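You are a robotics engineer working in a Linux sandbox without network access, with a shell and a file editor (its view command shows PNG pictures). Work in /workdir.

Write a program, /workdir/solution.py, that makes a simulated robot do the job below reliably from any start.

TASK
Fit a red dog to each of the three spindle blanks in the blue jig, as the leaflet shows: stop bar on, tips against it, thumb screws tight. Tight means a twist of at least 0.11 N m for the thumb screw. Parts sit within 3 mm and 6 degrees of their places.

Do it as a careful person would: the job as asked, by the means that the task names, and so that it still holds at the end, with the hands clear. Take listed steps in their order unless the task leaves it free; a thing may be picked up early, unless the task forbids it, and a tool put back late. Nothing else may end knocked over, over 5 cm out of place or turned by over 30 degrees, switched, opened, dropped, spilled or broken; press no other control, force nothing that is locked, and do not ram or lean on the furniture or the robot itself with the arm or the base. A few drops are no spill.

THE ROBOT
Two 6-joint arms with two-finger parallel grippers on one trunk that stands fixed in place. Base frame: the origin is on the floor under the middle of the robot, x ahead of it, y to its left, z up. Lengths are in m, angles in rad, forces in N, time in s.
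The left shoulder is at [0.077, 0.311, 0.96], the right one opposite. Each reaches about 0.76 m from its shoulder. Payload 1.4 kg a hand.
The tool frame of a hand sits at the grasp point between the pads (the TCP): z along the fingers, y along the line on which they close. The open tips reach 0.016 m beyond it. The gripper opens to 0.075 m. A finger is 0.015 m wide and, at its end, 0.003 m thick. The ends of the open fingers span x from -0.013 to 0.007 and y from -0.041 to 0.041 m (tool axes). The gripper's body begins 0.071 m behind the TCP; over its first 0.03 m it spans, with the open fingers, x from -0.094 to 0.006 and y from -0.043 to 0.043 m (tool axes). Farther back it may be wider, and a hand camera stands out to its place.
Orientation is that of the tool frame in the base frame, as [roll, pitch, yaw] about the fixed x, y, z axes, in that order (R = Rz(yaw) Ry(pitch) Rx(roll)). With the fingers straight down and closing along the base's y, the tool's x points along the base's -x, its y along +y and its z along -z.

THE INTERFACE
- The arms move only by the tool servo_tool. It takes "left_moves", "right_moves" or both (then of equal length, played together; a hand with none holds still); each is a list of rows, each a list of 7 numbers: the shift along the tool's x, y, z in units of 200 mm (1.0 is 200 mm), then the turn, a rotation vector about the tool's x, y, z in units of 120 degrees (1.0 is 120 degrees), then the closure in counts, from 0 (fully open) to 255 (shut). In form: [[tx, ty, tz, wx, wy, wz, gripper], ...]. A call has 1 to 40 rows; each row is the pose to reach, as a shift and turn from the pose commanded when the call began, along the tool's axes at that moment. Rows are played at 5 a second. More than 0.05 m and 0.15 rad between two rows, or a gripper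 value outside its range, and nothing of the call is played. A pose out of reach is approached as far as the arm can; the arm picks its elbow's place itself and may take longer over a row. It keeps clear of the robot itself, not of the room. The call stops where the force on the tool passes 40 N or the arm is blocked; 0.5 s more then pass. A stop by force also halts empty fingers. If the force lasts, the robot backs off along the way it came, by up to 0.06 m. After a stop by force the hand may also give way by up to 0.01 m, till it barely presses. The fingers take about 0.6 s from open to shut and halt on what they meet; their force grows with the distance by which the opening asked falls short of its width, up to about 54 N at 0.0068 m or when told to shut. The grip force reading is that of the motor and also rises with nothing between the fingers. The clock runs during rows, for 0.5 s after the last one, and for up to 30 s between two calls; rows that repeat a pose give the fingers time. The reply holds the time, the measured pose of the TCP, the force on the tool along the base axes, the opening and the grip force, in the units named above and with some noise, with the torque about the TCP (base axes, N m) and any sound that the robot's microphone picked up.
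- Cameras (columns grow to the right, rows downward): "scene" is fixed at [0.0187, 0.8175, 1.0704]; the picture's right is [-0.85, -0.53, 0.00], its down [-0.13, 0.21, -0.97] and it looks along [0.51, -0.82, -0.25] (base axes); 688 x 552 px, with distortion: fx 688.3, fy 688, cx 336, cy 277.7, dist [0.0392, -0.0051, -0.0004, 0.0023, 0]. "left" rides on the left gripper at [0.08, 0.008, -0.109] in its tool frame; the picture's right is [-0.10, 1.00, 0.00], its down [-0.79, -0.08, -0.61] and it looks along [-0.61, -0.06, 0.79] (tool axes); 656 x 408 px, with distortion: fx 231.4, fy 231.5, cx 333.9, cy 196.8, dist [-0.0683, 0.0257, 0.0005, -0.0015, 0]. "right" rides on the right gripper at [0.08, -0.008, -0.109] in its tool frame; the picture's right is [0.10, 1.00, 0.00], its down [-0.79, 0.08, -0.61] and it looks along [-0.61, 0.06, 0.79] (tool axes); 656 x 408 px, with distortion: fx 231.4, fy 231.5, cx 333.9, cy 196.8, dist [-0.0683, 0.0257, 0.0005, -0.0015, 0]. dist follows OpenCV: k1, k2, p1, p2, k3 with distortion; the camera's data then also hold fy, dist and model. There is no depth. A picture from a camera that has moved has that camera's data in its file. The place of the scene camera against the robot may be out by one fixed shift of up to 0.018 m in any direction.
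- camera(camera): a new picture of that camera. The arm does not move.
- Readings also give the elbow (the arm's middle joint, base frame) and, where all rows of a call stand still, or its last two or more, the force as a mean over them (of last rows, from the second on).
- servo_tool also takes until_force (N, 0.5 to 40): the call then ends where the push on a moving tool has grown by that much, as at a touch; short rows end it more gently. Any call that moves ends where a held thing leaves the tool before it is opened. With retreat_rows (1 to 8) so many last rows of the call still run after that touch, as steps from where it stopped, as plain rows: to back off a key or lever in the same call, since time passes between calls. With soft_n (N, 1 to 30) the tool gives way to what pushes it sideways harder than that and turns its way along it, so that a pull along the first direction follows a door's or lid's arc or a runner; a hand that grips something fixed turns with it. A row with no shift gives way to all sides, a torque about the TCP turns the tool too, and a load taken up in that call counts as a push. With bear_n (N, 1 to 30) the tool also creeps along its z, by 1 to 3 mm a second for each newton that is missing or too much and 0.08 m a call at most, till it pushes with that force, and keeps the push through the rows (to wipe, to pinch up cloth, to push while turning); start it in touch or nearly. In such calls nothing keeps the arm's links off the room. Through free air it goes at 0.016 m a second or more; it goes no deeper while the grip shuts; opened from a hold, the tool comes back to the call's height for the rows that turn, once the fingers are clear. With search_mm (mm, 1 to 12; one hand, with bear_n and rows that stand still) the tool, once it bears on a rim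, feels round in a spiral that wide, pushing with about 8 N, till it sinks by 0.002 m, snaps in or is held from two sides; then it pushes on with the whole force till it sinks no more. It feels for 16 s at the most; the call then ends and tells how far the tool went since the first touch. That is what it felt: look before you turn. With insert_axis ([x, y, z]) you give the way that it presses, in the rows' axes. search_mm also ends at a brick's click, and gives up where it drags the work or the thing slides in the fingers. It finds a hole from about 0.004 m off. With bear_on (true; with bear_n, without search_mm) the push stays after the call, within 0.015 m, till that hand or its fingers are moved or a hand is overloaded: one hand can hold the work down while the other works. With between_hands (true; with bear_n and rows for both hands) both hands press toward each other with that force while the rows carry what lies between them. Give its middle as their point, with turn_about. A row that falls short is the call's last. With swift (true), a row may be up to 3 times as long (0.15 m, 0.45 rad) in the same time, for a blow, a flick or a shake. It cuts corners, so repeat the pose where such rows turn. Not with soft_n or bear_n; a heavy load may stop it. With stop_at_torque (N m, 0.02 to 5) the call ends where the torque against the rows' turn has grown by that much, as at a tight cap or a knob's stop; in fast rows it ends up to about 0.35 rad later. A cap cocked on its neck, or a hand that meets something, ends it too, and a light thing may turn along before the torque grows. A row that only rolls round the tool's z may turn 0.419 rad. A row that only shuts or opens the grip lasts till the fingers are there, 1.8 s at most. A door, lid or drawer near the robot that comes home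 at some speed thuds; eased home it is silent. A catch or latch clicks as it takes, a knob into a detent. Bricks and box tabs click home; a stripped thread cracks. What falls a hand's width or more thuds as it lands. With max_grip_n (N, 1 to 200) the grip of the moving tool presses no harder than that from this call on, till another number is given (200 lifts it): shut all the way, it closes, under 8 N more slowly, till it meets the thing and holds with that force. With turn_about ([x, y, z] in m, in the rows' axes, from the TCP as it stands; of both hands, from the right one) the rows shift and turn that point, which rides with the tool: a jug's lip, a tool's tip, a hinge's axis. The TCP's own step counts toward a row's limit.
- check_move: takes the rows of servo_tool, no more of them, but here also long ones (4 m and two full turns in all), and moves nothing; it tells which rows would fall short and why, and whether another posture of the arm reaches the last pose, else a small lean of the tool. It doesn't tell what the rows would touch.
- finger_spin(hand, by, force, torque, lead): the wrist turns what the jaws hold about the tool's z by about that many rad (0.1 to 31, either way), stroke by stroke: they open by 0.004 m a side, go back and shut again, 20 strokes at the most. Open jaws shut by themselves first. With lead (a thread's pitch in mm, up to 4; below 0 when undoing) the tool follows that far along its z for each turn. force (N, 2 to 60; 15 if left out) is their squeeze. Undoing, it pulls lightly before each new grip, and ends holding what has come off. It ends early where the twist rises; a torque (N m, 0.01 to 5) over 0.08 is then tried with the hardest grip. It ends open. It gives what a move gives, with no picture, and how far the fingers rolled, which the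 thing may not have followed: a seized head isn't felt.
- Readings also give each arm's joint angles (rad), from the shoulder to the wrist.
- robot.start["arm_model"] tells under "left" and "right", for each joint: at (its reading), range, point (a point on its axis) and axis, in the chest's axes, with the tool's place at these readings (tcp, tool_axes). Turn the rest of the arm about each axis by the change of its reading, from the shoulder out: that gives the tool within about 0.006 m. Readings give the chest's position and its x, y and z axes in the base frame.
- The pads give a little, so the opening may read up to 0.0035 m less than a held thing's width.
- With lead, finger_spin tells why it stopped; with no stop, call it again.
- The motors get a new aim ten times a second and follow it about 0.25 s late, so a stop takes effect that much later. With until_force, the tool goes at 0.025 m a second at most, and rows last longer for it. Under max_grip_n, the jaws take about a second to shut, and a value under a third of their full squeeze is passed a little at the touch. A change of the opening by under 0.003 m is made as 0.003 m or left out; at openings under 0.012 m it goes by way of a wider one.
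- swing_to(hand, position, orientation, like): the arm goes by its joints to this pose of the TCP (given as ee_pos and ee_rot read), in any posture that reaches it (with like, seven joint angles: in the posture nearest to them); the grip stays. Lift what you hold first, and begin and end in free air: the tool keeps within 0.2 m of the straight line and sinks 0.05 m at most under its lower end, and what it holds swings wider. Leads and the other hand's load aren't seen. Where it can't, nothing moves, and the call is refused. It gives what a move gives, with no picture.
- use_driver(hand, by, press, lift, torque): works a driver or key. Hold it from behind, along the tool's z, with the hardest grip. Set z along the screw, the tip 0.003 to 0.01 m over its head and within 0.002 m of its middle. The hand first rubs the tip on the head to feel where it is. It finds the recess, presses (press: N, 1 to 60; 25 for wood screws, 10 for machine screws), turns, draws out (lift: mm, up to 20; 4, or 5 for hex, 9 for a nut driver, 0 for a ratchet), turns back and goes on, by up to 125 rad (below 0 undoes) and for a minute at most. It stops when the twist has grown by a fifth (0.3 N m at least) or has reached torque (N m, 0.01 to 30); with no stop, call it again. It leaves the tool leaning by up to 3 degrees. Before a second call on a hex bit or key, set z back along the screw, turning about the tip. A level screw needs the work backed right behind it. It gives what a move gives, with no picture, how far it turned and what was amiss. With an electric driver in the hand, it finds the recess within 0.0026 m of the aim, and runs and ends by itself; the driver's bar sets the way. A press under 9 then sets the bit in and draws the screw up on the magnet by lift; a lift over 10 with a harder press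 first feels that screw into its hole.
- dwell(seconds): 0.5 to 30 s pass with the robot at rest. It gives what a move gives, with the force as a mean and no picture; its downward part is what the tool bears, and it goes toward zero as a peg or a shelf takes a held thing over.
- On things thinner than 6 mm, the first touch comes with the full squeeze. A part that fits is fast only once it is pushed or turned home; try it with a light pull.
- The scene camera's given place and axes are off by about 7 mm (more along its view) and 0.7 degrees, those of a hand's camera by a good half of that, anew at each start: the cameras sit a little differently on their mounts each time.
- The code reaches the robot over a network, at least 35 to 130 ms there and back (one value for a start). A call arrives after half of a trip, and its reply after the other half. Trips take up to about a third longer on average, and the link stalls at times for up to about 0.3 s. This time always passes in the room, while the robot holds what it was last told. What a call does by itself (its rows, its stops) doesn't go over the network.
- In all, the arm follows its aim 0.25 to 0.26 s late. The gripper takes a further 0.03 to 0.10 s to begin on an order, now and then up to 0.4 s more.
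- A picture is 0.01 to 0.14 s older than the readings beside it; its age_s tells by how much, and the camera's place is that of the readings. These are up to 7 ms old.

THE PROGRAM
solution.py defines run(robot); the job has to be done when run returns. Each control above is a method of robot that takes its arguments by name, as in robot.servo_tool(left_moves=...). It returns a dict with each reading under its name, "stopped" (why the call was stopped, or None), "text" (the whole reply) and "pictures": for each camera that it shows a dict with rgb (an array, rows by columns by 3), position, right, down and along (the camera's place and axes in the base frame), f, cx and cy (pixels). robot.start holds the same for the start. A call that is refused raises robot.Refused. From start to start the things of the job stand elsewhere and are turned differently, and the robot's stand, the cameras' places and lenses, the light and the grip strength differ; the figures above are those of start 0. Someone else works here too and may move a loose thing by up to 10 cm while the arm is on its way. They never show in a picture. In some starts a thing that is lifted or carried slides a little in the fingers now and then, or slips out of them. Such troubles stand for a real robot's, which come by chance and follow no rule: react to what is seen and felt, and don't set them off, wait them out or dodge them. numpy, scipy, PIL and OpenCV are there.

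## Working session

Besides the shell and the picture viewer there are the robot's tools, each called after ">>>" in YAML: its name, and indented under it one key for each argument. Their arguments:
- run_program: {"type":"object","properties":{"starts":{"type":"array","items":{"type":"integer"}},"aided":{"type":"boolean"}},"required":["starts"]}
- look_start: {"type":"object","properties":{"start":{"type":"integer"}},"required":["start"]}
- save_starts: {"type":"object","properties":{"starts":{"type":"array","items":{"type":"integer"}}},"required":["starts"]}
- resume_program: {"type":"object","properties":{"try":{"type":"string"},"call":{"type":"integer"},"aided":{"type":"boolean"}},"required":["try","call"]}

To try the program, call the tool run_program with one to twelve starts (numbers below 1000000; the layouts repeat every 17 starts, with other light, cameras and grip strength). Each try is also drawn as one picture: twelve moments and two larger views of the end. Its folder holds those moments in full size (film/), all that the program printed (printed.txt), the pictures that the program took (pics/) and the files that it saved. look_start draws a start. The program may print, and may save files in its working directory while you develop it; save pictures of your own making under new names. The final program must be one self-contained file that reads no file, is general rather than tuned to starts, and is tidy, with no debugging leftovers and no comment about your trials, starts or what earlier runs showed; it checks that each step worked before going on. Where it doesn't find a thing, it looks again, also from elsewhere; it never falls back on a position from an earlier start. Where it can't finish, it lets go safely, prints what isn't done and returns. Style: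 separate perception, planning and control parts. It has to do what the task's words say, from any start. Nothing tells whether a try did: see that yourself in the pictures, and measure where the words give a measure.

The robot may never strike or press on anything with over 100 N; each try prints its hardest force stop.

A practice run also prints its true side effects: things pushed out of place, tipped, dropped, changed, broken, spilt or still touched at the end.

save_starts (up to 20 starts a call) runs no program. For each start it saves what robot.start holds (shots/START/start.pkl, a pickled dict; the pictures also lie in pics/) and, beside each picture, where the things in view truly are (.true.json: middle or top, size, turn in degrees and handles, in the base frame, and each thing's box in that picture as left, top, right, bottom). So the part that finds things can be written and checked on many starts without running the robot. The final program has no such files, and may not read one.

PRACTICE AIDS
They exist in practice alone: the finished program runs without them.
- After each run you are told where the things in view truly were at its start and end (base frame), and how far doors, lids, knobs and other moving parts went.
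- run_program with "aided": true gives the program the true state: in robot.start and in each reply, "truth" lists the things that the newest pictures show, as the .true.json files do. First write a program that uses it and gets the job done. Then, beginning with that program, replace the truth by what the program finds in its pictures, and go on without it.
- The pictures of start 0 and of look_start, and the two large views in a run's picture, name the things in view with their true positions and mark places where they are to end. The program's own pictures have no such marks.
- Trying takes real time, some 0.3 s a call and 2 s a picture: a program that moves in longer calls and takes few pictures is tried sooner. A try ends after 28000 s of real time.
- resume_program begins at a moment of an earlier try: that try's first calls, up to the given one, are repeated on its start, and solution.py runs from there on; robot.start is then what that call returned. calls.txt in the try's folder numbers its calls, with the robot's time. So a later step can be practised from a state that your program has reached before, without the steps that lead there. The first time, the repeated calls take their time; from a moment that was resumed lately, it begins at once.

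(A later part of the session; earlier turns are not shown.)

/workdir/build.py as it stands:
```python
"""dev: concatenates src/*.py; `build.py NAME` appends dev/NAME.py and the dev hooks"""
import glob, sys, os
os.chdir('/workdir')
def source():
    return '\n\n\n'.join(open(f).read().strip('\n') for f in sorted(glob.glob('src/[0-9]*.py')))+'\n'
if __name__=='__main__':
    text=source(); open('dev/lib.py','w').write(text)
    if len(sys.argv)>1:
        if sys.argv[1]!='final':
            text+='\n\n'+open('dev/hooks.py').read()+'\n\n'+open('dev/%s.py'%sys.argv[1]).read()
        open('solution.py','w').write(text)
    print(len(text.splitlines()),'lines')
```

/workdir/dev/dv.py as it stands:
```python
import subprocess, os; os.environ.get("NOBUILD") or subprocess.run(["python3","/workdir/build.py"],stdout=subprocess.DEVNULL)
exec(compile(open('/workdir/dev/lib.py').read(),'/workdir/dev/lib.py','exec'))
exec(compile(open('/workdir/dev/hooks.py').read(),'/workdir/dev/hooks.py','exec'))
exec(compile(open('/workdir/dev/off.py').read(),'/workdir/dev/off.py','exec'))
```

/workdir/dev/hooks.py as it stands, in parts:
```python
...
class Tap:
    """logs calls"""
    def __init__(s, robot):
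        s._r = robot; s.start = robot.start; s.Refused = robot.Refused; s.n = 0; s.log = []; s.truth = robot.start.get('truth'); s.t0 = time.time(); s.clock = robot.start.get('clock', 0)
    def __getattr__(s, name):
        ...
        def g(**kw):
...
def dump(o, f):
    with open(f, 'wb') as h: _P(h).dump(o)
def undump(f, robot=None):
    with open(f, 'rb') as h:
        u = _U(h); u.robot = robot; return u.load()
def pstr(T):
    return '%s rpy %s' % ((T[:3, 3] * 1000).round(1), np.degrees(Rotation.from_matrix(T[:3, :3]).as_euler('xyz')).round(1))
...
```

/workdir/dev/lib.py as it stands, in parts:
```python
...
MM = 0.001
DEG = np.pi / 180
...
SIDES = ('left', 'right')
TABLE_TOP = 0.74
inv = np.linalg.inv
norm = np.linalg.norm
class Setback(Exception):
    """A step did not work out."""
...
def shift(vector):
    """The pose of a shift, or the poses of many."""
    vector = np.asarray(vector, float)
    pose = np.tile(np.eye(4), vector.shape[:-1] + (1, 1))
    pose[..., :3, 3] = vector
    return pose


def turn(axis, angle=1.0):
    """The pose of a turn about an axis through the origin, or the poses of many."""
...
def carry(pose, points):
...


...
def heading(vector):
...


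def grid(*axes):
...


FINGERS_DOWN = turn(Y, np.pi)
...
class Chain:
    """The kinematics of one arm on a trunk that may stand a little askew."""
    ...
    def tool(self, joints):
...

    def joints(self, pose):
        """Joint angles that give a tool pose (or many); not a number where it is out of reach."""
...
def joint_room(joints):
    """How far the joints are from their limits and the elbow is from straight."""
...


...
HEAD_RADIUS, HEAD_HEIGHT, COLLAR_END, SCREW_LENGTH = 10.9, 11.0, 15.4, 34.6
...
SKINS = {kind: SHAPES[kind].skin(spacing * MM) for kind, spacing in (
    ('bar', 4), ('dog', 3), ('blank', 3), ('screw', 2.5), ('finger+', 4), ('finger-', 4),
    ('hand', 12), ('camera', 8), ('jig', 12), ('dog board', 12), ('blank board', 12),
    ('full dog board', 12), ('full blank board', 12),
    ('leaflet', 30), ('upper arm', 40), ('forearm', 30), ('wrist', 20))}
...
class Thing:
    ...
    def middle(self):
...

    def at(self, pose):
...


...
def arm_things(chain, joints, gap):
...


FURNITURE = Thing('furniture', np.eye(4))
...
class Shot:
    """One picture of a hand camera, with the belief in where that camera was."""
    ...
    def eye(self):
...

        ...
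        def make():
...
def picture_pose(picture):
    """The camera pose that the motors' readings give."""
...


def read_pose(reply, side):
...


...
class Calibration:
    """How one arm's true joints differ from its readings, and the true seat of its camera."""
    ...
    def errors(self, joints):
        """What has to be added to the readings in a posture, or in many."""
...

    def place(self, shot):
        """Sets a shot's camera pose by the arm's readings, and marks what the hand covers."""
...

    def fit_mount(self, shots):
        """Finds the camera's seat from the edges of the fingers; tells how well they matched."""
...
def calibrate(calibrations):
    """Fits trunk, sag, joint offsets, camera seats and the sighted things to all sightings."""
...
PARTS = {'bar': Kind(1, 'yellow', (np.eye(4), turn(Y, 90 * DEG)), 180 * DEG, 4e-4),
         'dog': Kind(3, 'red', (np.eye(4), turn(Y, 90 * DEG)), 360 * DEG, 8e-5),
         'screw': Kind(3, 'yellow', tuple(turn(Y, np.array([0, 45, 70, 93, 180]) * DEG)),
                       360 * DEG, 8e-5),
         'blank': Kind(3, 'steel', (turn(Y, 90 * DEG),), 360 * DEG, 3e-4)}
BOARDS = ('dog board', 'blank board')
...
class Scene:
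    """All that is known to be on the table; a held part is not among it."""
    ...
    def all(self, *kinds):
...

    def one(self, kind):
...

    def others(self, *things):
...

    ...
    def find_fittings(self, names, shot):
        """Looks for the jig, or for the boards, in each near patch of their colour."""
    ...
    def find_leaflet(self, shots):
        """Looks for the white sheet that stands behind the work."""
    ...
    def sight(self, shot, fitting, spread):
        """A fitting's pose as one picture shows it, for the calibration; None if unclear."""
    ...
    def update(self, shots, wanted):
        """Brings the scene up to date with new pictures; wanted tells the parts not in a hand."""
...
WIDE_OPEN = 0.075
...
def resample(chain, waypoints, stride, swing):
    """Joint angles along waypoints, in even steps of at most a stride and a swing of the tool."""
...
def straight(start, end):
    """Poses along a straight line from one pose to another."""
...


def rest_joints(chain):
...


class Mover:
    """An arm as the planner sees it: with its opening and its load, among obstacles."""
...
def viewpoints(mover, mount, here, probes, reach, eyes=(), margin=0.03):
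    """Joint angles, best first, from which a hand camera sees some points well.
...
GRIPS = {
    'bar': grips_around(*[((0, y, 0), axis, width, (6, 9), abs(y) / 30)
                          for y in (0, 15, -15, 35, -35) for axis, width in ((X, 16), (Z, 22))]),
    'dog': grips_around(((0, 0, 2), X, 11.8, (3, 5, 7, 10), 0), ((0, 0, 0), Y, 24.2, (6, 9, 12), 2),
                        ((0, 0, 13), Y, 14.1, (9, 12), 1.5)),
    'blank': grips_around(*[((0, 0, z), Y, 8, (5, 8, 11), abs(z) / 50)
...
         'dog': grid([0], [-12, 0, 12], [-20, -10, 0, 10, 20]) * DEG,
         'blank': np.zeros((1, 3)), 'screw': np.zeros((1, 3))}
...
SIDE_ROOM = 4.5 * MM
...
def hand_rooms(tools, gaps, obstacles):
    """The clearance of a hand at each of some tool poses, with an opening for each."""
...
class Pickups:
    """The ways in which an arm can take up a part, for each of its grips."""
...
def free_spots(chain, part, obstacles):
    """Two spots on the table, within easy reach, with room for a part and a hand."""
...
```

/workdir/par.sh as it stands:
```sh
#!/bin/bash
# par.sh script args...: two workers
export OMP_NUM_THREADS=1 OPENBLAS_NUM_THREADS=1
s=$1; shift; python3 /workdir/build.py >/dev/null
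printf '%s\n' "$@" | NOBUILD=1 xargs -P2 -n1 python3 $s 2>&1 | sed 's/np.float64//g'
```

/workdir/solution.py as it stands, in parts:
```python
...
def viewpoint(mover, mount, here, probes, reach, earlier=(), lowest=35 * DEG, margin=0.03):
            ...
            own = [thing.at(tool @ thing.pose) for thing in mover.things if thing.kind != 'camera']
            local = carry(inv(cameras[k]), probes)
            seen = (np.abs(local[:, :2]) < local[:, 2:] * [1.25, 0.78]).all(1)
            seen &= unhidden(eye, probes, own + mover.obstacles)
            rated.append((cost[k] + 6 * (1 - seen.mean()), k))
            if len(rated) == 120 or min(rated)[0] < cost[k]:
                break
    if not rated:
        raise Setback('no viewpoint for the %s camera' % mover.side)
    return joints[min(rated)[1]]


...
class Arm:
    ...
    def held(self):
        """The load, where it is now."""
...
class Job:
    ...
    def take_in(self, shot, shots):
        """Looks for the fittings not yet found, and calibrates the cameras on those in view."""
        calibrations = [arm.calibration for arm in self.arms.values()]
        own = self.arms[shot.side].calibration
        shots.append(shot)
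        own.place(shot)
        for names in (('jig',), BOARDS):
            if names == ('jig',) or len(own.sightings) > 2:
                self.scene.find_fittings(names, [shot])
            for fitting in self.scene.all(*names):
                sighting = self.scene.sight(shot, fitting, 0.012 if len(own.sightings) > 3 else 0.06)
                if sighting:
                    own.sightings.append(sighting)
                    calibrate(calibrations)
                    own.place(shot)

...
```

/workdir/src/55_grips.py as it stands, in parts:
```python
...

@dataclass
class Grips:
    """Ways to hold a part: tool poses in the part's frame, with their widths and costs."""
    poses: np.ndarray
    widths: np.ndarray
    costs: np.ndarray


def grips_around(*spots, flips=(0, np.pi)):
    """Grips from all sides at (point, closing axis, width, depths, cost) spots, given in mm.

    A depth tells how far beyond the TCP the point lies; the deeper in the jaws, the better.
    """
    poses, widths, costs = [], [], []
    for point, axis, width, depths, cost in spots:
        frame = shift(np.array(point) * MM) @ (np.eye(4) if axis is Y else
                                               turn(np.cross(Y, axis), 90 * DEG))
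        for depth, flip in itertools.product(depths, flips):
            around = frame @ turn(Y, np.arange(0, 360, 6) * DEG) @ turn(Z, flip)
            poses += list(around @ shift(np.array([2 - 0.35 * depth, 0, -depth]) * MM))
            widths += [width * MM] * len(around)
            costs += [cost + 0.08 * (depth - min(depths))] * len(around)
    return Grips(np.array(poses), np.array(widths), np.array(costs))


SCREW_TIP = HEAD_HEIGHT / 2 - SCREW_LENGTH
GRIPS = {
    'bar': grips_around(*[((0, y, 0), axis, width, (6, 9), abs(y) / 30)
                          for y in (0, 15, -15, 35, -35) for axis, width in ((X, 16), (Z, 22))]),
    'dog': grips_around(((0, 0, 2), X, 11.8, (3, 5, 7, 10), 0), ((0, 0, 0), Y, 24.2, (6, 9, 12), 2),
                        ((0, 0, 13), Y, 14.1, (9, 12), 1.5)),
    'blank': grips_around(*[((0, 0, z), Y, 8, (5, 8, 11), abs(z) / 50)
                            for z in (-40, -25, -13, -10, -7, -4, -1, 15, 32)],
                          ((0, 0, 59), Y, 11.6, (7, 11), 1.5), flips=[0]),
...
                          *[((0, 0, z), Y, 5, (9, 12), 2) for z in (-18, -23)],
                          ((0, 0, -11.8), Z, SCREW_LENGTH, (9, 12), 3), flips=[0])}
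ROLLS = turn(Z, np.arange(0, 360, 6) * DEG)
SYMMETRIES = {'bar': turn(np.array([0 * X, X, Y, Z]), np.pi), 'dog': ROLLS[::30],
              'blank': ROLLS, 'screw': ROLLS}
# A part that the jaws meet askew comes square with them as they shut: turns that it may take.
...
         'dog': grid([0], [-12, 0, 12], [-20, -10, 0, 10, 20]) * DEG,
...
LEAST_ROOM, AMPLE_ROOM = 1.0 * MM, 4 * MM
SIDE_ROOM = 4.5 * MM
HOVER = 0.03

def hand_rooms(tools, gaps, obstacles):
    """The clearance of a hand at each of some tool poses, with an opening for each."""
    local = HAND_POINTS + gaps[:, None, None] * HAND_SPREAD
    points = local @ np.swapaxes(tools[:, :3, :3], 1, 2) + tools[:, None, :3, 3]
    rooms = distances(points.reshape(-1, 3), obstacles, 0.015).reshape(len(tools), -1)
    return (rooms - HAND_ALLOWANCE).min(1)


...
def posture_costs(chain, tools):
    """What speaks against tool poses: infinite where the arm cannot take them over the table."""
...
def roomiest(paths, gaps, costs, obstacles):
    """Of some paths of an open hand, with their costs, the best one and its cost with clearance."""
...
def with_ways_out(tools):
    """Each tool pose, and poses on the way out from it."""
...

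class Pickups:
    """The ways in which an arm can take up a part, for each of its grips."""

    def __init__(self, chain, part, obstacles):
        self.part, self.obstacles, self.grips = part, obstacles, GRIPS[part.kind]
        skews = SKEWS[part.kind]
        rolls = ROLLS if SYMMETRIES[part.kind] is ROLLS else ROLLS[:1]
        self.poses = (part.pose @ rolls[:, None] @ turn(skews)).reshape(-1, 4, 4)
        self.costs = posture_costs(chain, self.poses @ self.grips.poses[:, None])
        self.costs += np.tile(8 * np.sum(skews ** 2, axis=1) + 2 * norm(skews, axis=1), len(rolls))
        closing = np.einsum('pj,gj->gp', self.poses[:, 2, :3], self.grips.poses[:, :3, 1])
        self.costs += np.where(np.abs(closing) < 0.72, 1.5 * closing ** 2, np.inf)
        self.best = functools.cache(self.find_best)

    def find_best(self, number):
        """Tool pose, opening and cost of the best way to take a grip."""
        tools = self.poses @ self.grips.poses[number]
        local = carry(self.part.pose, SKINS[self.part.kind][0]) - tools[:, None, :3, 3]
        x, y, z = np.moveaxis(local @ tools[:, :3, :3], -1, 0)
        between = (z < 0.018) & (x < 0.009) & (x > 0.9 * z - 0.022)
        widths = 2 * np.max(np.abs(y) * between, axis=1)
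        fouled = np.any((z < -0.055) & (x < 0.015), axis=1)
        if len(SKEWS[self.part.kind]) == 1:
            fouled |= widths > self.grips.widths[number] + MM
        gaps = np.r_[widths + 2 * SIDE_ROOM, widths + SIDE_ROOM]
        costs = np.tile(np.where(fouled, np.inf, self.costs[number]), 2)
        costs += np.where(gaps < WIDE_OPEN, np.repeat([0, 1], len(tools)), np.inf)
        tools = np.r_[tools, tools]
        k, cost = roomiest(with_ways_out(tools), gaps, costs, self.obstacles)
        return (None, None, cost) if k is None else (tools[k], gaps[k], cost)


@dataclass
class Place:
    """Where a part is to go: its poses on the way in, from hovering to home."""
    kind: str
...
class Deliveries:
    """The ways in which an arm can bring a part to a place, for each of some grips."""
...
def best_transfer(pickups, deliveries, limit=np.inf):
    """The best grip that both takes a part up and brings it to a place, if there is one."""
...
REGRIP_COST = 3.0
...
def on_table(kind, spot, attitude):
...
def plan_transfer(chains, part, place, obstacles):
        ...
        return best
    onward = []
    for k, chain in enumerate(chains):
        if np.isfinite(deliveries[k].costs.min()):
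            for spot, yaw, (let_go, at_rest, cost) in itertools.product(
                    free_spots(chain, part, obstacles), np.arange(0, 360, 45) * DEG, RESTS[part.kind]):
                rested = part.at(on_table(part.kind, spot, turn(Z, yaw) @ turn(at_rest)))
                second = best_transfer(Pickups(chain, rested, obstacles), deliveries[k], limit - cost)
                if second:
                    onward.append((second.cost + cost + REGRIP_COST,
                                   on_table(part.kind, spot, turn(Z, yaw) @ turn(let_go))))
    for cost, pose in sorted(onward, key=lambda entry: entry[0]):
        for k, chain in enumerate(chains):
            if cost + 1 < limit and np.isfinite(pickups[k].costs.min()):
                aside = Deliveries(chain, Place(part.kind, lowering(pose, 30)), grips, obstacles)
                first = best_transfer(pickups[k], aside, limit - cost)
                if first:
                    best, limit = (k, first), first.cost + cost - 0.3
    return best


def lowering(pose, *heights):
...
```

```bash
cd /workdir && cat > dev/t5.py <<'EOF'
exec(open('/workdir/dev/dv.py').read())
sc,S,C=undump('/tmp/pt7.pkl'); part=sc.one('bar'); ch=C['left'].chain; g=GRIPS['bar']
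obs=sc.others(part)+[FURNITURE]; p=Pickups(ch,part,obs)
G,P=np.nonzero(np.isfinite(p.costs)); print(len(G))
from collections import Counter
print(Counter(tuple(np.degrees(SKEWS['bar'][k]).round()[1:]) for k in P))
for gi,pi in list(zip(G,P))[::len(G)//14]:
    t=p.poses[pi]@g.poses[gi]
    local=carry(inv(t)@part.pose,SKINS['bar'][0]); x,y,z=local.T; b=(z < 0.018) & (x < 0.009) & (x > 0.9 * z - 0.022)
    w=2*np.abs(y[b]).max()
    print(np.degrees(SKEWS['bar'][pi]),(g.poses[gi][:3,3]*1e3).round(),g.poses[gi][:3,2].round(1),g.widths[gi],'y',(y[b].min()*1e3).round(),(y[b].max()*1e3).round(),ch.joints(t),[(o.kind,round(1e3*r,1)) for o in obs for r in hand_rooms(t[None],np.array([w+SIDE_ROOM]),[o]) if r<.003])
# reach table
for roll in (0,30,50,70,90):
    row=[]
    for tilt in (0,10,20,30,40):
        r=np.arange(.4,.8,.002); T=shift(np.c_[.06+r,.3+0*r,.76+0*r])@turn(Y,-tilt*DEG)@turn(Z,np.pi+roll*DEG)@FINGERS_DOWN
        row.append(r[joint_room(Chain('left').joints(T))>.05].max())
    print(roll,np.array(row)*1000)
EOF
python3 dev/t5.py | sed 's/np.float64//g'
```

```text
154
Counter({((-18.0), (-30.0)): 16, ((-27.0), (-20.0)): 15, ((-27.0), (-30.0)): 14, ((-27.0), (20.0)): 14, ((-27.0), (-40.0)): 12, ((-27.0), (40.0)): 12, ((-9.0), (30.0)): 8, ((-9.0), (40.0)): 8, ((-18.0), (30.0)): 8, ((-9.0), (-40.0)): 7, ((-18.0), (-40.0)): 7, ((-18.0), (40.0)): 7, ((-27.0), (-10.0)): 6, ((0.0), (40.0)): 5, ((-27.0), (30.0)): 5, ((-27.0), (10.0)): 5, ((0.0), (-40.0)): 3, ((-18.0), (20.0)): 2})
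[ 0.  0. 40.] [-0.  7.  6.] [ 0.  -0.8 -0.6] 0.016 y -18.0 33.0 [-0.12  1.38  0.69  0.42  0.83 -0.74] [('dog board', (-6.4)), ('furniture', (-5.7))]
[  0.  -9. -40.] [ 0. -5.  7.] [-0.   0.7 -0.7] 0.016 y -26.0 19.0 [0.13 1.36 0.67 0.52 2.14 0.88] [('furniture', (-1.9))]
[  0. -27. -30.] [ 0. 13.  9.] [-0.   0.1 -1. ] 0.016 y -24.0 17.0 [ 0.07  1.25  0.93  0.47  1.58 -2.01] [('furniture', (-6.5))]
[  0. -27. -40.] [ 0. 13.  9.] [-0.   0.3 -1. ] 0.016 y -11.0 35.0 [-0.02  1.32  0.74  0.46  1.65  0.88] [('furniture', (-11.0))]
[  0.  -9. -40.] [0. 9. 7.] [-0.   0.7 -0.7] 0.016 y -16.0 32.0 [0.13 1.35 0.74 0.38 2.22 0.84] [('dog board', (-8.9)), ('furniture', (-1.7))]
[  0. -18.  30.] [ -0. -11.   8.] [ 0.  -0.5 -0.9] 0.016 y -25.0 11.0 [ 0.    1.39  0.57  0.61  1.2  -1.01] [('furniture', (-4.9))]
[  0. -18. -30.] [ 0. 32.  5.] [-0.   0.4 -0.9] 0.016 y -37.0 18.0 [ 0.13  1.47  0.54  0.66  1.92 -1.99] [('dog board', (-0.1)), ('furniture', (-7.9))]
[  0. -27. -20.] [ 0. 35.  9.] [ 0.  -0.1 -1. ] 0.016 y -25.0 7.0 [-0.01  1.39  0.56  0.77  1.39 -1.92] [('furniture', (-5.6))]
[  0. -27. -30.] [ 0. 30.  8.] [-0.   0.4 -0.9] 0.016 y -36.0 15.0 [ 0.13  1.29  0.98  0.25  1.9  -1.98] [('dog board', (-8.6)), ('furniture', (-9.3))]
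[  0. -27. -40.] [ 0. 31.  8.] [-0.   0.5 -0.9] 0.016 y 2.0 53.0 [0.   1.25 0.94 0.19 1.83 0.88] [('furniture', (-15.7))]
[  0. -18. -40.] [ 0. 30.  7.] [-0.   0.7 -0.7] 0.016 y 0.0 49.0 [0.07 1.3  0.86 0.23 2.07 0.85] [('dog board', (-2.3)), ('furniture', (-8.9))]
[  0. -18.  20.] [ -0. -29.   7.] [ 0.  -0.7 -0.7] 0.016 y -26.0 6.0 [-0.06  1.43  0.59  0.52  0.81 -1.17] [('furniture', (-4.6))]
[  0. -18.  30.] [ -0. -31.   8.] [ 0.  -0.6 -0.8] 0.016 y -38.0 2.0 [ 0.01  1.4   0.6   0.52  1.12 -0.98] [('furniture', (-7.1))]
[  0. -27.  10.] [ -0. -31.   8.] [ 0.  -0.3 -1. ] 0.016 y -12.0 18.0 [-0.07  1.39  0.69  0.56  1.27  1.69] [('furniture', (-4.6))]Traceback (most recent call last):
  File "/workdir/dev/t5.py", line 17, in <module>
    row.append(r[joint_room(Chain('left').joints(T))>.05].max())
               ~~~~~~~~~~~~~~~~~~~~~~~~~~~~~~~~~~~~~~~~~~~~~~^^
    return umr_maximum(a, axis, None, out, keepdims, initial, where)
ValueError: zero-size array to reduction operation maximum which has no identity
```

```bash
cd /workdir && python3 - <<'EOF'
s=open('/workdir/src/55_grips.py').read()
i=s.index("@dataclass\nclass Grips"); j=s.index("ROLLS = ")
s=s[:i]+'''@dataclass
class Grips:
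    """Ways to hold a part: tool poses in the part's frame, widths, costs and the points held."""
    poses: np.ndarray
    widths: np.ndarray
    costs: np.ndarray
    points: np.ndarray = None


def grips_around(*spots, flips=(0, np.pi)):
    """Grips from all sides at (point, closing axis, width, depths, cost) spots, given in mm.

    A depth tells how far beyond the TCP the point lies; the deeper in the jaws, the better.
    """
    rows = []
    for point, axis, width, depths, cost in spots:
        point = np.array(point) * MM
        frame = shift(point) @ turn(np.cross(Y, axis), 90 * DEG)
        for depth, flip, angle in itertools.product(depths, flips, np.arange(0, 360, 6) * DEG):
            pad = np.array([min(0.35 * depth - 2, 2), 0, depth]) * MM
            rows.append((frame @ turn(Y, angle) @ turn(Z, flip) @ shift(-pad), width * MM,
                         cost + 0.008 * (depth ** 2 - min(depths) ** 2), point))
    return Grips(*map(np.array, zip(*rows)))


SCREW_TIP = HEAD_HEIGHT / 2 - SCREW_LENGTH
GRIPS = {
    'bar': grips_around(*[((0, y, 0), axis, width, (6, 10, 15), abs(y) / 30)
                          for y in (0, 15, -15, 35, -35) for axis, width in ((X, 16), (Z, 22))]),
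    'dog': grips_around(((0, 0, 2), X, 11.8, (3, 5, 7, 10, 13), 0),
                        ((0, 0, 0), Y, 24.2, (6, 9, 12), 2), ((0, 0, 13), Y, 14.1, (9, 12), 1.5)),
    'blank': grips_around(*[((0, 0, z), Y, 8, (5, 8, 11, 13), abs(z) / 50)
                            for z in (-40, -25, -13, -10, -7, -4, -1, 15, 32)],
                          ((0, 0, 59), Y, 11.6, (7, 11), 1.5), flips=[0]),
    'screw': grips_around(((0, 0, 0), Y, 21.8, (5, 7, 9, 11, 13), 0),
                          *[((0, 0, z), Y, 5, (10, 13), 2) for z in (-17, -23)],
                          ((0, 0, -12), Y, 10.4, (8, 11, 13), 2),
                          ((0, 0, -11.8), Z, SCREW_LENGTH, (9, 12), 3), flips=[0])}
'''+s[j:]
s=s.replace("SKEWS = {'bar': grid([0], np.arange(-27, 28, 9), np.arange(-40, 41, 10)) * DEG,","SKEWS = {'bar': grid([0], (-25, -17, -9, 0, 9, 17, 25), (-48, -36, -24, -12, 0, 12, 24, 36, 48)) * DEG,")
i=s.index("class Pickups"); j=s.index("@dataclass\nclass Place")
s=s[:i]+'''class Pickups:
    """The ways in which an arm can take up a part, for each of its grips."""

    def __init__(self, chain, part, obstacles):
        self.chain, self.part, self.obstacles = chain, part, obstacles
        self.grips, skews = GRIPS[part.kind], SKEWS[part.kind]
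        pivots = shift(self.grips.points)[:, None]
        turns = ROLLS if SYMMETRIES[part.kind] is ROLLS else turn(skews)
        self.tools = part.pose @ pivots @ turns @ (inv(pivots) @ self.grips.poses[:, None])
        slope = np.abs(self.tools[..., 2, 1])
        self.askew = (np.where(slope < 0.72, 1.5 * slope ** 2, np.inf)
                      + 6 * np.sum(skews ** 2, axis=1) + 2 * norm(skews, axis=1))
        self.costs = posture_costs(chain, self.tools) + self.askew
        self.best = functools.cache(self.find_best)

    def find_best(self, number):
        """Tool pose, opening and cost of the best way to take a grip."""
        usable = np.isfinite(self.costs[number])
        tools = self.tools[number, usable]
        local = carry(self.part.pose, SKINS[self.part.kind][0]) - tools[:, None, :3, 3]
        x, y, z = np.moveaxis(local @ tools[:, :3, :3], -1, 0)
        between = (z < 0.017) & (x < 0.008) & (x > 0.9 * z - 0.021)
        low, high = np.where(between, y, 1).min(1), np.where(between, y, -1).max(1)
        tools, widths = tools @ shift((low + high)[:, None] / 2 * Y), high - low
        fouled = np.any((z < -0.055) & (x < 0.015), axis=1) | (widths < 0)
        if len(SKEWS[self.part.kind]) == 1:
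            fouled |= np.abs(widths - self.grips.widths[number]) > MM
        costs = np.where(fouled, np.inf, posture_costs(self.chain, tools) + self.askew[number, usable])
        tools, gaps = np.r_[tools, tools], np.r_[widths + 2 * SIDE_ROOM, widths + SIDE_ROOM]
        costs = np.where(gaps < WIDE_OPEN, np.r_[costs, costs + 1], np.inf)
        k, cost = roomiest(with_ways_out(tools), gaps, costs, self.obstacles)
        return (None, None, cost) if k is None else (tools[k], gaps[k], cost)


'''+s[j:]
s=s.replace("""    points = local @ np.swapaxes(tools[:, :3, :3], 1, 2) + tools[:, None, :3, 3]
""","""    points = local @ np.swapaxes(tools[:, :3, :3], 1, 2) + tools[:, None, :3, 3] + TOUCH * Z
""").replace("SIDE_ROOM = 4.5 * MM","SIDE_ROOM = 4.5 * MM\nTOUCH = 0.6 * MM")
# two regrips
s=s.replace('''    for cost, pose in sorted(onward, key=lambda entry: entry[0]):
        for k, chain in enumerate(chains):
            if cost + 1 < limit and np.isfinite(pickups[k].costs.min()):
                aside = Deliveries(chain, Place(part.kind, lowering(pose, 30)), grips, obstacles)
                first = best_transfer(pickups[k], aside, limit - cost)
                if first:
                    best, limit = (k, first), first.cost + cost - 0.3
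    return best
''','''    for cost, pose in sorted(onward, key=lambda entry: entry[0]):
        for k, chain in enumerate(chains):
            if cost + 1 < limit and np.isfinite(pickups[k].costs.min()):
                aside = Deliveries(chain, Place(part.kind, lowering(pose, 30)), grips, obstacles)
                first = best_transfer(pickups[k], aside, limit - cost)
                if first:
                    best, limit = (k, first), first.cost + cost - 0.3
    return best
''')
s=s.replace('''                if second:
                    onward.append((second.cost + cost + REGRIP_COST,
                                   on_table(part.kind, spot, turn(Z, yaw) @ turn(let_go))))
''','''                cost += REGRIP_COST + (second.cost if second else 3 * REGRIP_COST)
                onward.append((cost, on_table(part.kind, spot, turn(Z, yaw) @ turn(let_go))))
''')
open('/workdir/src/55_grips.py','w').write(s)
EOF
time ./par.sh dev/t3.py 7 2 4 10 16 1 | grep -v "dog\|blank"
```

```text
2 bar L c3.0 tilt42 w16/30 at[ 0 25 12] a[ 0.  -0.7 -0.7] 1s
  screw([ 0. -0. -1.]) R c2.6 tilt44 w5/14 at[ -8   0 -29] a[0.7 0.  0.7] via [ 0.36 -0.1 ] [0. 1. 0.] 7s
  screw([ 0.1 -0.9  0.3]) L c3.6 tilt7 w5/14 at[ 13   0 -16] a[-1.   0.  -0.2] via [0.26 0.  ] [0.  0.9 0.3] 23s
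  screw([ 0.6 -0.8  0. ]) R c2.9 tilt25 w22/31 at[-9  0  6] a[ 0.9  0.  -0.4] 0s
4 bar L c1.7 tilt36 w16/25 at[ 0  7 13] a[ 0.  -0.6 -0.8] 0s
  screw([-0.9  0.4 -0.1]) R c3.5 tilt34 w22/30 at[-9  0  6] a[ 0.9  0.  -0.4] 0s
  screw([-0.6  0.8  0. ]) R c1.8 tilt23 w22/31 at[-9  0  6] a[ 0.9  0.  -0.4] 0s
  screw([ 1.  -0.1 -0. ]) L c4.1 tilt25 w22/31 at[-8  0  5] a[ 0.9  0.  -0.4] 0s
7 bar L c5.1 tilt48 w16/37 at[ 0  9 12] a[ 0.  -0.7 -0.7] 1s
  screw([-0.9  0.4  0. ]) R c3.5 tilt25 w22/30 at[-9  0  6] a[ 0.9  0.  -0.4] 0s
  screw([-0.1 -0.9  0.4]) L c4.3 tilt12 w5/9 at[ 13   0 -16] a[-1.   0.  -0.2] via [0.38 0.46] [-0.7  0.7  0.3] 33s
  screw([ 0.  0. -1.]) L c2.4 tilt46 w5/14 at[ -8   0 -29] a[0.7 0.  0.7] via [0.38 0.46] [0. 1. 0.] 7s
10 bar L c3.7 tilt41 w16/30 at[ 0 45 12] a[ 0.  -0.7 -0.7] 1s
  screw([ 0.2 -1.  -0.1]) L c0.6 tilt10 w22/31 at[-9  0  2] a[ 1.   0.  -0.1] via [0.34 0.08] [0.9 0.  0.3] 5s
  screw([-0.9  0.1  0.4]) R c3.8 tilt24 w22/31 at[-9  0  6] a[ 0.9  0.  -0.4] 0s
  screw([-0.8 -0.5  0.4]) L c2.8 tilt40 w22/26 at[7 0 9] a[-0.5  0.  -0.9] via [0.38 0.46] [-0.7  0.7  0.3] 9s
16 bar L c2.0 tilt36 w22/31 at[-13   7   0] a[ 0.8 -0.6  0. ] via [0.26 0.54] [0. 1. 0.] 11s
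  screw([-0.9  0.4  0. ]) R c1.6 tilt28 w22/31 at[-7  0  5] a[ 0.9  0.  -0.5] 0s
  screw([ 0.3 -1.  -0.1]) R c3.4 tilt25 w5/14 at[ 13   0 -16] a[-1.   0.  -0.2] via [ 0.3  -0.04] [-0.7  0.7  0.3] 22s
  screw([-0.5 -0.9  0. ]) L c3.7 tilt25 w22/30 at[-9  0  6] a[ 0.9  0.  -0.4] 0s
1 bar L c3.4 tilt36 w16/31 at[ 0  6 14] a[ 0.  -0.5 -0.9] 1s
  screw([-0.6  0.8  0. ]) L c0.5 tilt17 w22/31 at[9 0 2] a[-1.   0.  -0.3] via [0.26 0.  ] [0.7 0.7 0.3] 4s
  screw([-0.3 -0.9  0.4]) L c3.3 tilt12 w5/14 at[ 13   0 -16] a[-1.   0.  -0.2] via [0.26 0.  ] [0.  0.9 0.3] 22s
  screw([-1.   0.1  0. ]) R c2.2 tilt24 w22/31 at[-8  0  5] a[ 0.9  0.  -0.4] 0s
real	1m44.442s
user	3m14.261s
sys	0m4.574s
```

```bash
cd /workdir && cat > src/60_control.py <<'EOF'
# ======================================================================================
# Control
# ======================================================================================

JOINT_LAG = np.array([2.2, 13.5, 6.5, 4.0, 7.5, 3.5]) / 1000
ROW_LIMIT = 40


class Link:
    """The robot and its newest readings."""

    def __init__(self, robot):
        self.robot, self.reply = robot, robot.start


class Arm:
    """Moves one arm along true joint angles, making up for its offsets and its friction."""

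    def __init__(self, link, side):
        self.link, self.side = link, side
        mount = inv(read_pose(link.reply, side)) @ picture_pose(link.reply['pictures'][side])
        self.calibration = Calibration(side, mount)
        self.ideal = self.calibration.ideal
        self.aim, self.opening = self.readings, WIDE_OPEN
        self.trim = np.zeros(6)
        self.load = None

    def reading(self, name):
        return np.asarray(self.link.reply[self.side + '_' + name], float)

    @property
    def chain(self):
        return self.calibration.chain

    @property
    def readings(self):
        return self.ideal.joints(read_pose(self.link.reply, self.side))

    @property
    def joints(self):
        readings = self.readings
        return readings + self.calibration.errors(readings) + self.trim

    @property
    def pose(self):
        return self.chain.tool(self.joints)

    @property
    def gap(self):
        return float(self.reading('finger_gap'))

    def held(self):
        """The load, where it is now."""
        return self.load.at(self.pose @ self.load.pose)

    def things(self):
        return arm_things(self.chain, self.joints, self.gap) + ([self.held()] if self.load else [])

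    def readings_at(self, joints):
        joints = np.asarray(joints) - self.trim
        return joints - self.calibration.errors(joints - self.calibration.offsets)

    def trim_by(self, shot):
        """Takes a registered picture's word for where the hand is."""
        seen = self.chain.joints(shot.pose @ inv(self.calibration.finger_mount))
        trim = seen - shot.readings - self.calibration.errors(shot.readings)
        if np.all(np.abs(trim) < 0.08):
            self.trim = trim

    def resume_control(self):
        """Aims the arm at where it is, so that its aim is known again."""
        self.aim = self.readings
        pose = self.ideal.tool(self.aim)
        self.link.reply = self.link.robot.swing_to(
            hand=self.side, position=pose[:3, 3].tolist(),
            orientation=Rotation.from_matrix(pose[:3, :3]).as_euler('xyz').tolist())

    def play(self, aims, openings=None, **options):
        """Sends joint aims, one to a row; tells whether all were played without a stop."""
        steps, last = [], self.aim
        for aim, opening in zip(aims, np.broadcast_to(openings if openings is not None
                                                      else self.opening, len(aims))):
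            steps += [(joints, opening) for joints in resample(self.ideal, [last, aim], 0.046, 0.138)[1:]]
            last = aim
        for first in range(0, len(steps), ROW_LIMIT):
            back, rows = inv(self.ideal.tool(self.aim)), []
            for self.aim, self.opening in steps[first:first + ROW_LIMIT]:
                step = back @ self.ideal.tool(self.aim)
                spin = Rotation.from_matrix(step[:3, :3]).as_rotvec() / (120 * DEG)
                rows.append([*(step[:3, 3] / 0.2).tolist(), *spin.tolist(),
                             round(255 * (1 - float(self.opening) / WIDE_OPEN))])
            self.link.reply = self.link.robot.servo_tool(**{self.side + '_moves': rows}, **options)
            if self.link.reply['stopped']:
                self.resume_control()
                return False
        return True

    def leading(self, path):
        """Aims that lead the joints along a path, which begins where they are, against friction."""
        wanted = self.readings_at(path)
        lead, anchor, aims = self.aim - wanted[0], wanted[0], []
        for joints in wanted[1:]:
            moving = np.abs(joints - anchor) > 0.0005
            lead = np.where(moving, np.sign(joints - anchor) * JOINT_LAG, lead)
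            anchor = np.where(moving, joints, anchor)
            aims.append(anchor + lead)
        return aims

    def follow(self, waypoints, stride=0.035, swing=0.12, opening=None):
        aims = self.leading(resample(self.chain, [self.joints] + list(waypoints), stride, swing))
        if not self.play(aims + aims[-1:], opening):
            raise Setback('the %s arm was stopped' % self.side)

    def line_to(self, pose):
        """Joint waypoints of a straight line to a tool pose."""
        path = self.chain.joints(straight(self.pose, pose)[1:])
        if joint_room(path).min() < -0.1:
            raise Setback('out of the %s arm\'s reach' % self.side)
        return path

    def slide(self, pose, stride=0.008):
        self.follow(self.line_to(pose), stride, 12 * stride)

    def picture(self, bystanders=()):
        picture = self.link.robot.camera(camera=self.side)['pictures'][self.side]
        readings = self.ideal.joints(picture_pose(picture) @ inv(self.calibration.given_mount))
        shot = Shot(picture, self.side, readings, self.gap, list(bystanders))
        self.calibration.place(shot)
        return shot

    def set_opening(self, opening, force=None):
        rows = 3 + int(abs(opening - self.gap) / 0.025)
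        self.play([self.aim] * rows, opening, **({'max_grip_n': force} if force else {}))
EOF
cat > src/70_cell.py <<'EOF'
# ======================================================================================
# The work cell: both arms among the things
# ======================================================================================

def patch(middle, half=0.08, height=0.05):
    """Points spread over a square above the table."""
    return grid(*[np.linspace(-half, half, 5)] * 2, [TABLE_TOP + height]) + np.r_[middle[:2], 0]


class Cell:
    """Moves the arms clear of everything, and keeps the scene up to date with their cameras."""

    def __init__(self, robot):
        link = Link(robot)
        self.arms = [Arm(link, side) for side in SIDES]
        self.scene = Scene()
        self.unseen = [Thing('unknown', np.eye(4))]

    def other(self, arm):
        return self.arms[arm is self.arms[0]]

    def mover(self, arm, extra=()):
        obstacles = self.scene.things + self.unseen + self.other(arm).things() + [FURNITURE, *extra]
        return Mover(arm.chain, arm.gap, obstacles, arm.load)

    def travel(self, arm, joints):
        route = self.mover(arm).route(arm.joints, joints)
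        arm.follow(route[1:])

    def park(self, arm):
        arm.trim = np.zeros(6)
        if np.abs(arm.joints - rest_joints(arm.chain)).max() > 0.15:
            self.travel(arm, rest_joints(arm.chain))

    def shoot(self, arm):
        return arm.picture(self.other(arm).things())

    def look(self, arm, probes, reach, earlier=(), keep_off=()):
        """Takes a picture of some points, from a side unlike those of earlier shots."""
        arm.trim = np.zeros(6)
        for joints in viewpoints(self.mover(arm, keep_off), arm.calibration.mount, arm.joints,
                                 probes, reach, [shot.eye for shot in earlier]):
            try:
                route = self.mover(arm).route(arm.joints, joints)
            except Setback:
                continue
            arm.follow(route[1:] + route[-1:])
            arm.play([arm.aim])
            return self.shoot(arm)
        raise Setback('no viewpoint for the %s camera' % arm.side)

    def wanted(self):
        held = [arm.load.kind for arm in self.arms if arm.load]
        return {name: kind.count - held.count(name) for name, kind in PARTS.items()}

    def take_in(self, arm, shot):
        """Looks for the fittings not yet found, and calibrates the cameras on those in view."""
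        own = arm.calibration
        own.place(shot)
        for names in (('jig',), BOARDS):
            if names == ('jig',) or len(own.sightings) > 2:
                self.scene.find_fittings(names, shot)
            for fitting in self.scene.all(*names):
                sighting = self.scene.sight(shot, fitting, 0.012 if len(own.sightings) > 3 else 0.06)
                if sighting:
                    own.sightings.append(sighting)
                    calibrate([each.calibration for each in self.arms])
                    own.place(shot)

    def survey_with(self, arm):
        """Calibrates one arm and its camera while it looks over its side of the table."""
        side, shots = np.array([1, arm.chain.sign]), []

        def look_at(middle, half, reach, earlier=()):
            shots.append(self.look(arm, patch(middle, half), reach, earlier))
            return shots[-1]

        for opening, spot in ((0.02, (0.5, 0.1)), (0.045, (0.55, 0.0)), (WIDE_OPEN, (0.5, 0.25))):
            arm.set_opening(opening)
            look_at(spot * side, 0.08, (0.3, 0.4), shots)
        arm.calibration.fit_mount(shots)
        for shot in list(shots):
            self.take_in(arm, shot)
        for spot in ((0.5, -0.15), (0.45, 0.0), (0.62, 0.15), (0.4, 0.3)):
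            if not self.scene.one('jig'):
                self.take_in(arm, look_at(spot * side, 0.08, (0.25, 0.4), shots))
        if not self.scene.one('jig'):
            raise Setback('the jig was not found')
        for _ in range(3):
            self.take_in(arm, look_at(self.scene.one('jig').middle, 0.06, (0.2, 0.3), shots[3:]))
        for spot in ((0.62, 0.25), (0.42, 0.38), (0.36, 0.12)):
            self.take_in(arm, look_at(spot * side, 0.08, (0.22, 0.35)))
        for spot in ((0.5, 0.2), (0.5, 0.35), (0.55, 0.1), (0.4, 0.25)):
            if not self.scene.one(BOARDS[arm.side == 'right']):
                self.take_in(arm, look_at(spot * side, 0.08, (0.22, 0.35), shots[6:]))
        self.park(arm)
        return shots

    def survey(self):
        for arm in self.arms:
            arm.resume_control()
        shots = [shot for arm in self.arms for shot in self.survey_with(arm)]
        for shot in shots:
            self.arms[SIDES.index(shot.side)].calibration.place(shot)
        self.scene.find_leaflet(shots)
        self.scene.update(shots, self.wanted())
        if self.scene.one('leaflet'):
            self.unseen = []
EOF
python3 - <<'EOF'
s=open('/workdir/dev/hooks.py').read()
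s=s.replace("s._r = robot; s.start","s._r = robot; s.shots = []; s.start")
s+='''
RESUME = '/workdir/dev/resume.txt'
def begin(robot, make):
    """dev: wraps the robot, loads a checkpoint when resuming"""
    tap = Tap(robot); global TAP; TAP = tap
    if robot.start.get('clock', 0) > 1:
        f = open(RESUME).read().strip(); job = undump(f, tap); tap.n = int(f.split('ck_')[1].split('.')[0].split('_')[0]); print('resumed', f, 'clock', tap.clock)
    else: job = make(tap)
    return tap, job
def checkpoint(job, tag=''):
    dump(job, 'ck_%d_%s.pkl' % (TAP.n, tag)); print('checkpoint', TAP.n, tag, 'clock', TAP.clock, 'cpu %.0f' % time.process_time(), flush=True)
_shoot = Cell.shoot
def _tapped(s, arm):
    sh = _shoot(s, arm); sh.truth = TAP.truth; sh.n = TAP.n; TAP.shots.append(sh); return sh
Cell.shoot = _tapped
'''
open('/workdir/dev/hooks.py','w').write(s)
EOF
cat > dev/x_ctl.py <<'EOF'
def run(robot):
    tap, cell = begin(robot, Cell)
    try:
        if tap.n == 0:
            cell.survey(); checkpoint(cell, 'survey')
            for t in cell.scene.things: print(t.kind, pstr(t.pose))
        arm = cell.arms[0]; arm.set_opening(0.0)
        rng = np.random.default_rng(0); L = []
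        def rec(tag, target=None):
            L.append((tag, arm.aim.copy(), arm.readings, arm.reading('force'), arm.reading('moment'), None if target is None else arm.readings_at(target), tap.clock))
        for name, T in (('a', shift([0.56, 0.05, 0.88]) @ turn(Y, -35 * DEG) @ FINGERS_DOWN), ('b', shift([0.42, 0.1, 0.88]) @ FINGERS_DOWN)):
            cell.travel(arm, arm.chain.joints(T)); rec(name + 'arrive')
            arm.play([arm.aim] * 5); rec(name + 'wait')
            for sgn in (1, -1, 1):
                for k in range(12):
                    arm.play([arm.aim + sgn * JOINT_LAG * 0.3] * 2); rec(name + 'step')
            for k in range(10):
                q = arm.chain.joints(shift(rng.normal(0, 0.0015, 3)) @ T); arm.follow([q]); rec(name + 'rand', q)
        spot = free_spots(arm.chain, Thing('screw', shift([.35, .1, .75])), cell.scene.things)[0]
        for name, R in (('c', FINGERS_DOWN), ('d', turn(Z, heading(spot - arm.chain.base[:3, 3])) @ turn(Y, -35 * DEG) @ FINGERS_DOWN)):
            T = shift([*spot[:2], TABLE_TOP + 0.019]) @ R
            cell.travel(arm, arm.chain.joints(shift(.03 * Z) @ T)); arm.slide(T); rec(name + 'hover')
            A = arm.ideal.tool(arm.aim)
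            for d in (4, 8, 12, 16, 20, 25, 30, 20, 10, 0):
                ok = arm.play([arm.ideal.joints(shift(-d * MM * Z) @ A)] * 4); rec(name + 'press%d' % d)
                if not ok: print(arm.link.reply['text']); break
            r = tap.servo_tool(left_moves=[[0, 0, 0, 0, 0, 0, 255]] * 10, bear_n=8); arm.link.reply = r; rec(name + 'bear'); print(r['text'])
            arm.play([arm.aim] * 4); rec(name + 'after')
            arm.play([arm.ideal.joints(shift(40 * MM * Z) @ A)] * 5); rec(name + 'up')
            arm.resume_control(); rec(name + 'resync')
        pickle.dump(L, open('ctl.pkl', 'wb'))
        cell.park(arm)
    except Exception: traceback.print_exc(file=sys.stdout)
EOF
python3 build.py x_ctl
```

```text
1995 lines
```

>>> run_program:
  starts: [0,4]
  aided: true

```text
start 0: the program ran to its end; ended at 302 s after 191 calls; force stops 1, the hardest at 42 N; side effects: none; picture: runs/010_start0/film.png
truly, at the start (base frame, m): stop bar middle [0.605, 0.275, 0.761], turned -4.0 degrees; carrier dog middle [0.54, 0.34, 0.784], turned -94.0 degrees; spindle blank middle [0.517, -0.192, 0.77], turned 147.0 degrees; carrier dog middle [0.535, 0.28, 0.784], turned -94.0 degrees; spindle blank middle [0.565, -0.206, 0.77], turned 73.0 degrees; carrier dog middle [0.531, 0.221, 0.784], turned -94.0 degrees; spindle blank middle [0.613, -0.22, 0.77], turned 0.0 degrees; thumb screw middle [0.421, 0.458, 0.751], turned 104.0 degrees; thumb screw middle [0.38, 0.369, 0.751], turned -44.0 degrees; thumb screw middle [0.383, 0.175, 0.751], turned -163.0 degrees; dog board middle [0.535, 0.28, 0.763], turned -94.0 degrees
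truly, at the end (base frame, m): stop bar middle [0.605, 0.275, 0.761], turned -4.0 degrees; carrier dog middle [0.54, 0.34, 0.784], turned -94.0 degrees; spindle blank middle [0.517, -0.192, 0.77], turned 147.0 degrees; carrier dog middle [0.535, 0.28, 0.784], turned -94.0 degrees; spindle blank middle [0.565, -0.206, 0.77], turned 73.0 degrees; carrier dog middle [0.531, 0.221, 0.784], turned -94.0 degrees; spindle blank middle [0.613, -0.22, 0.77], turned 0.0 degrees; thumb screw middle [0.421, 0.458, 0.751], turned 104.0 degrees; thumb screw middle [0.38, 0.369, 0.751], turned -44.0 degrees; thumb screw middle [0.383, 0.175, 0.751], turned -163.0 degrees; dog board middle [0.535, 0.28, 0.763], turned -94.0 degrees
.43, 7.04]
left_moment: [0.03, -0.02, 0.05]
left_finger_gap: 0.0
left_grip_force: 41.2
left_joint angles: [0.771, 0.717, 0.0, 1.772, 0.579, 1.573, 0.695]
left_elbow: [0.199, 0.1649, 1.159]
right_ee_pos: [0.261, -0.4441, 1.0024]
right_ee_rot: [-3.135, 0.009, 3.094]
right_force: [0.5, 0.1, 0.4]
right_mean force: [0.29, -0.14, -0.12]
right_moment: [-0.01, -0.02, 0.0]
right_finger_gap: 0.0746
right_grip_force: 0.1
right_joint angles: [-0.536, 0.044, 0.0, 1.691, 1.398, 1.573, -0.49]
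right_elbow: [0.0871, -0.3161, 1.2241]
left joints allow a turn about the tool's z of: [2.793, -1.222]
chest position: [-0.0002, 0.0, 0.9599]
chest axes: [[1.0, 0.0, 0.0001], [0.0, 1.0, 0.0], [-0.0001, 0.0, 1.0]]
   [stopped #185 servo_tool: stopped in row 2 (left hand): the force on the tool passed its limit at 42 N (the readings are from after the stop); the commanded pose is now the measured one]
clock: 291.4
left_ee_pos: [0.3094, 0.0195, 0.7723]
left_ee_rot: [3.089, 0.689, 2.239]
left_force: [0.8, 1.0, 1.7]
left_moment: [-0.02, 0.03, -0.04]
left_finger_gap: 0.0002
left_grip_force: 0.6
left_joint angles: [0.859, 0.414, 0.0, 2.428, -0.391, 1.597, -0.033]
left_elbow: [0.1421, 0.204, 1.2022]
right_ee_pos: [0.2615, -0.4441, 1.0024]
right_ee_rot: [-3.135, 0.01, 3.097]
right_force: [0.0, -0.4, 0.4]
right_moment: [0.02, 0.0, 0.01]
right_finger_gap: 0.0746
right_grip_force: 0.2
right_joint angles: [-0.536, 0.042, 0.0, 1.691, 1.396, 1.573, -0.49]
right_elbow: [0.0871, -0.3161, 1.2241]
chest position: [-0.0001, 0.0, 0.9599]
chest axes: [[1.0, 0.0, 0.0], [0.0, 1.0, 0.0], [0.0, 0.0, 1.0]]
stops so far: 1, the hardest at 42 N
clock: 294.0
left_ee_pos: [0.3096, 0.0195, 0.7713]
left_ee_rot: [3.089, 0.686, 2.239]
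left_force: [-4.5, 5.2, 10.0]
left_mean force: [-3.6, 4.17, 7.84]
left_moment: [0.09, 0.04, 0.0]
left_finger_gap: 0.0002
left_grip_force: 0.5
left_joint angles: [0.859, 0.417, 0.0, 2.424, -0.386, 1.597, -0.033]
left_elbow: [0.143, 0.204, 1.2011]
right_ee_pos: [0.2615, -0.4441, 1.0024]
right_ee_rot: [-3.135, 0.01, 3.097]
right_force: [0.4, 0.2, 1.6]
right_mean force: [0.06, -0.09, 0.03]
right_moment: [0.0, 0.03, 0.02]
right_finger_gap: 0.0746
right_grip_force: 0.1
right_joint angles: [-0.536, 0.042, 0.0, 1.691, 1.396, 1.573, -0.49]
right_elbow: [0.0871, -0.3161, 1.2241]
left joints allow a turn about the tool's z of: [2.094, -2.094]
chest position: [-0.0003, 0.0001, 0.9599]
chest axes: [[1.0, 0.0, 0.0002], [0.0, 1.0, -0.0001], [-0.0002, 0.0001, 1.0]]
stops so far: 1, the hardest at 42 N

start 4: the program ran to its end; ended at 270 s after 177 calls; force stops 0; side effects: none; picture: runs/010_start4/film.png
truly, at the start (base frame, m): stop bar middle [0.65, 0.127, 0.761], turned 54.0 degrees; carrier dog middle [0.555, 0.176, 0.784], turned -89.0 degrees; spindle blank middle [0.451, -0.354, 0.77], turned 165.0 degrees; carrier dog middle [0.557, 0.116, 0.784], turned -89.0 degrees; spindle blank middle [0.501, -0.352, 0.77], turned 91.0 degrees; carrier dog middle [0.558, 0.057, 0.784], turned -89.0 degrees; spindle blank middle [0.551, -0.351, 0.77], turned 18.0 degrees; thumb screw middle [0.449, 0.158, 0.753], turned -127.0 degrees; thumb screw middle [0.386, 0.112, 0.751], turned -94.0 degrees; thumb screw middle [0.435, 0.046, 0.751], turned -143.0 degrees; blank board middle [0.501, -0.352, 0.755], turned -89.0 degrees; dog board middle [0.557, 0.116, 0.763], turned -89.0 degrees
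truly, at the end (base frame, m): stop bar middle [0.65, 0.127, 0.761], turned 54.0 degrees; carrier dog middle [0.555, 0.176, 0.784], turned -89.0 degrees; spindle blank middle [0.451, -0.354, 0.77], turned 165.0 degrees; carrier dog middle [0.557, 0.116, 0.784], turned -89.0 degrees; spindle blank middle [0.501, -0.352, 0.77], turned 91.0 degrees; carrier dog middle [0.558, 0.057, 0.784], turned -89.0 degrees; spindle blank middle [0.551, -0.351, 0.77], turned 18.0 degrees; thumb screw middle [0.449, 0.158, 0.753], turned -127.0 degrees; thumb screw middle [0.386, 0.112, 0.751], turned -94.0 degrees; thumb screw middle [0.435, 0.046, 0.751], turned -143.0 degrees; dog board middle [0.557, 0.116, 0.763], turned -89.0 degrees; blank board middle [0.501, -0.352, 0.755], turned -89.0 degrees
checkpoint 64 survey clock 129.3 cpu 57
jig [530.3 -72.1 740. ] rpy [ 0.   0.  -1.1]
dog board [550.5 106.  740. ] rpy [  0.    0.  -89.6]
blank board [ 486.1 -362.   740. ] rpy [  0.    0.  -89.6]
leaflet [ 717.4 -204.4  740. ] rpy [0.  0.  2.6]
blank [ 436.8 -362.3  767.4] rpy [-0.6 89.8 88.7]
blank [ 486.8 -360.3  770.1] rpy [ 1.2 88.3 88.9]
blank [ 534.4 -360.1  770.9] rpy [-0.6 89.4 90.2]
bar [643.6 115.2 761.3] rpy [-0.1 -1.  52.7]
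dog [550.4  46.3 798.5] rpy [ -1.5  -0.1 -89.7]
dog [550.5 166.4 798.4] rpy [-0.8 -0.3 89.4]
dog [550.2 106.4 798.4] rpy [ -0.5   0.2 -91.6]
screw [420.4  47.6 751.4] rpy [  5.3  88.8 131.7]
screw [433.5 154.3 751.6] rpy [175.7  81.1 -27.9]
screw [390.7 104.4 752. ] rpy [-40.   89.8 -44.9]
clock: 266.8
left_ee_pos: [0.2619, 0.002, 0.7584]
left_ee_rot: [-3.123, -0.024, -3.108]
left_force: [-0.1, 0.9, 6.8]
left_mean force: [-0.02, 0.44, 5.22]
left_moment: [0.03, -0.04, 0.05]
left_finger_gap: 0.0
left_grip_force: 36.2
left_joint angles: [0.866, 0.712, 0.0, 1.799, 0.632, 1.539, 0.897]
left_elbow: [0.1852, 0.1538, 1.1599]
right_ee_pos: [0.2759, -0.4395, 1.0045]
right_ee_rot: [-3.112, 0.061, 3.093]
right_force: [0.2, 0.4, 0.1]
right_mean force: [0.19, 0.15, 0.01]
right_moment: [0.0, 0.02, -0.01]
right_finger_gap: 0.0747
right_grip_force: 0.0
right_joint angles: [-0.499, 0.033, 0.0, 1.686, 1.354, 1.571, -0.449]
right_elbow: [0.0851, -0.3141, 1.224]
left joints allow a turn about the tool's z of: [3.142, -1.047]
chest position: [-0.0001, 0.0001, 0.9598]
chest axes: [[1.0, 0.0, 0.0001], [0.0, 1.0, 0.0], [-0.0001, 0.0, 1.0]]
Traceback (most recent call last):
  File "solution.py", line 1984, in run
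    cell.travel(arm, arm.chain.joints(shift(.03 * Z) @ T)); arm.slide(T); rec(name + 'hover')
    ~~~~~~~~~~~^^^^^^^^^^^^^^^^^^^^^^^^^^^^^^^^^^^^^^^^^^^
  File "solution.py", line 1804, in travel
    route = self.mover(arm).route(arm.joints, joints)
  File "solution.py", line 1282, in route
    raise Setback('no clear path')
job_state.Setback: no clear path
```

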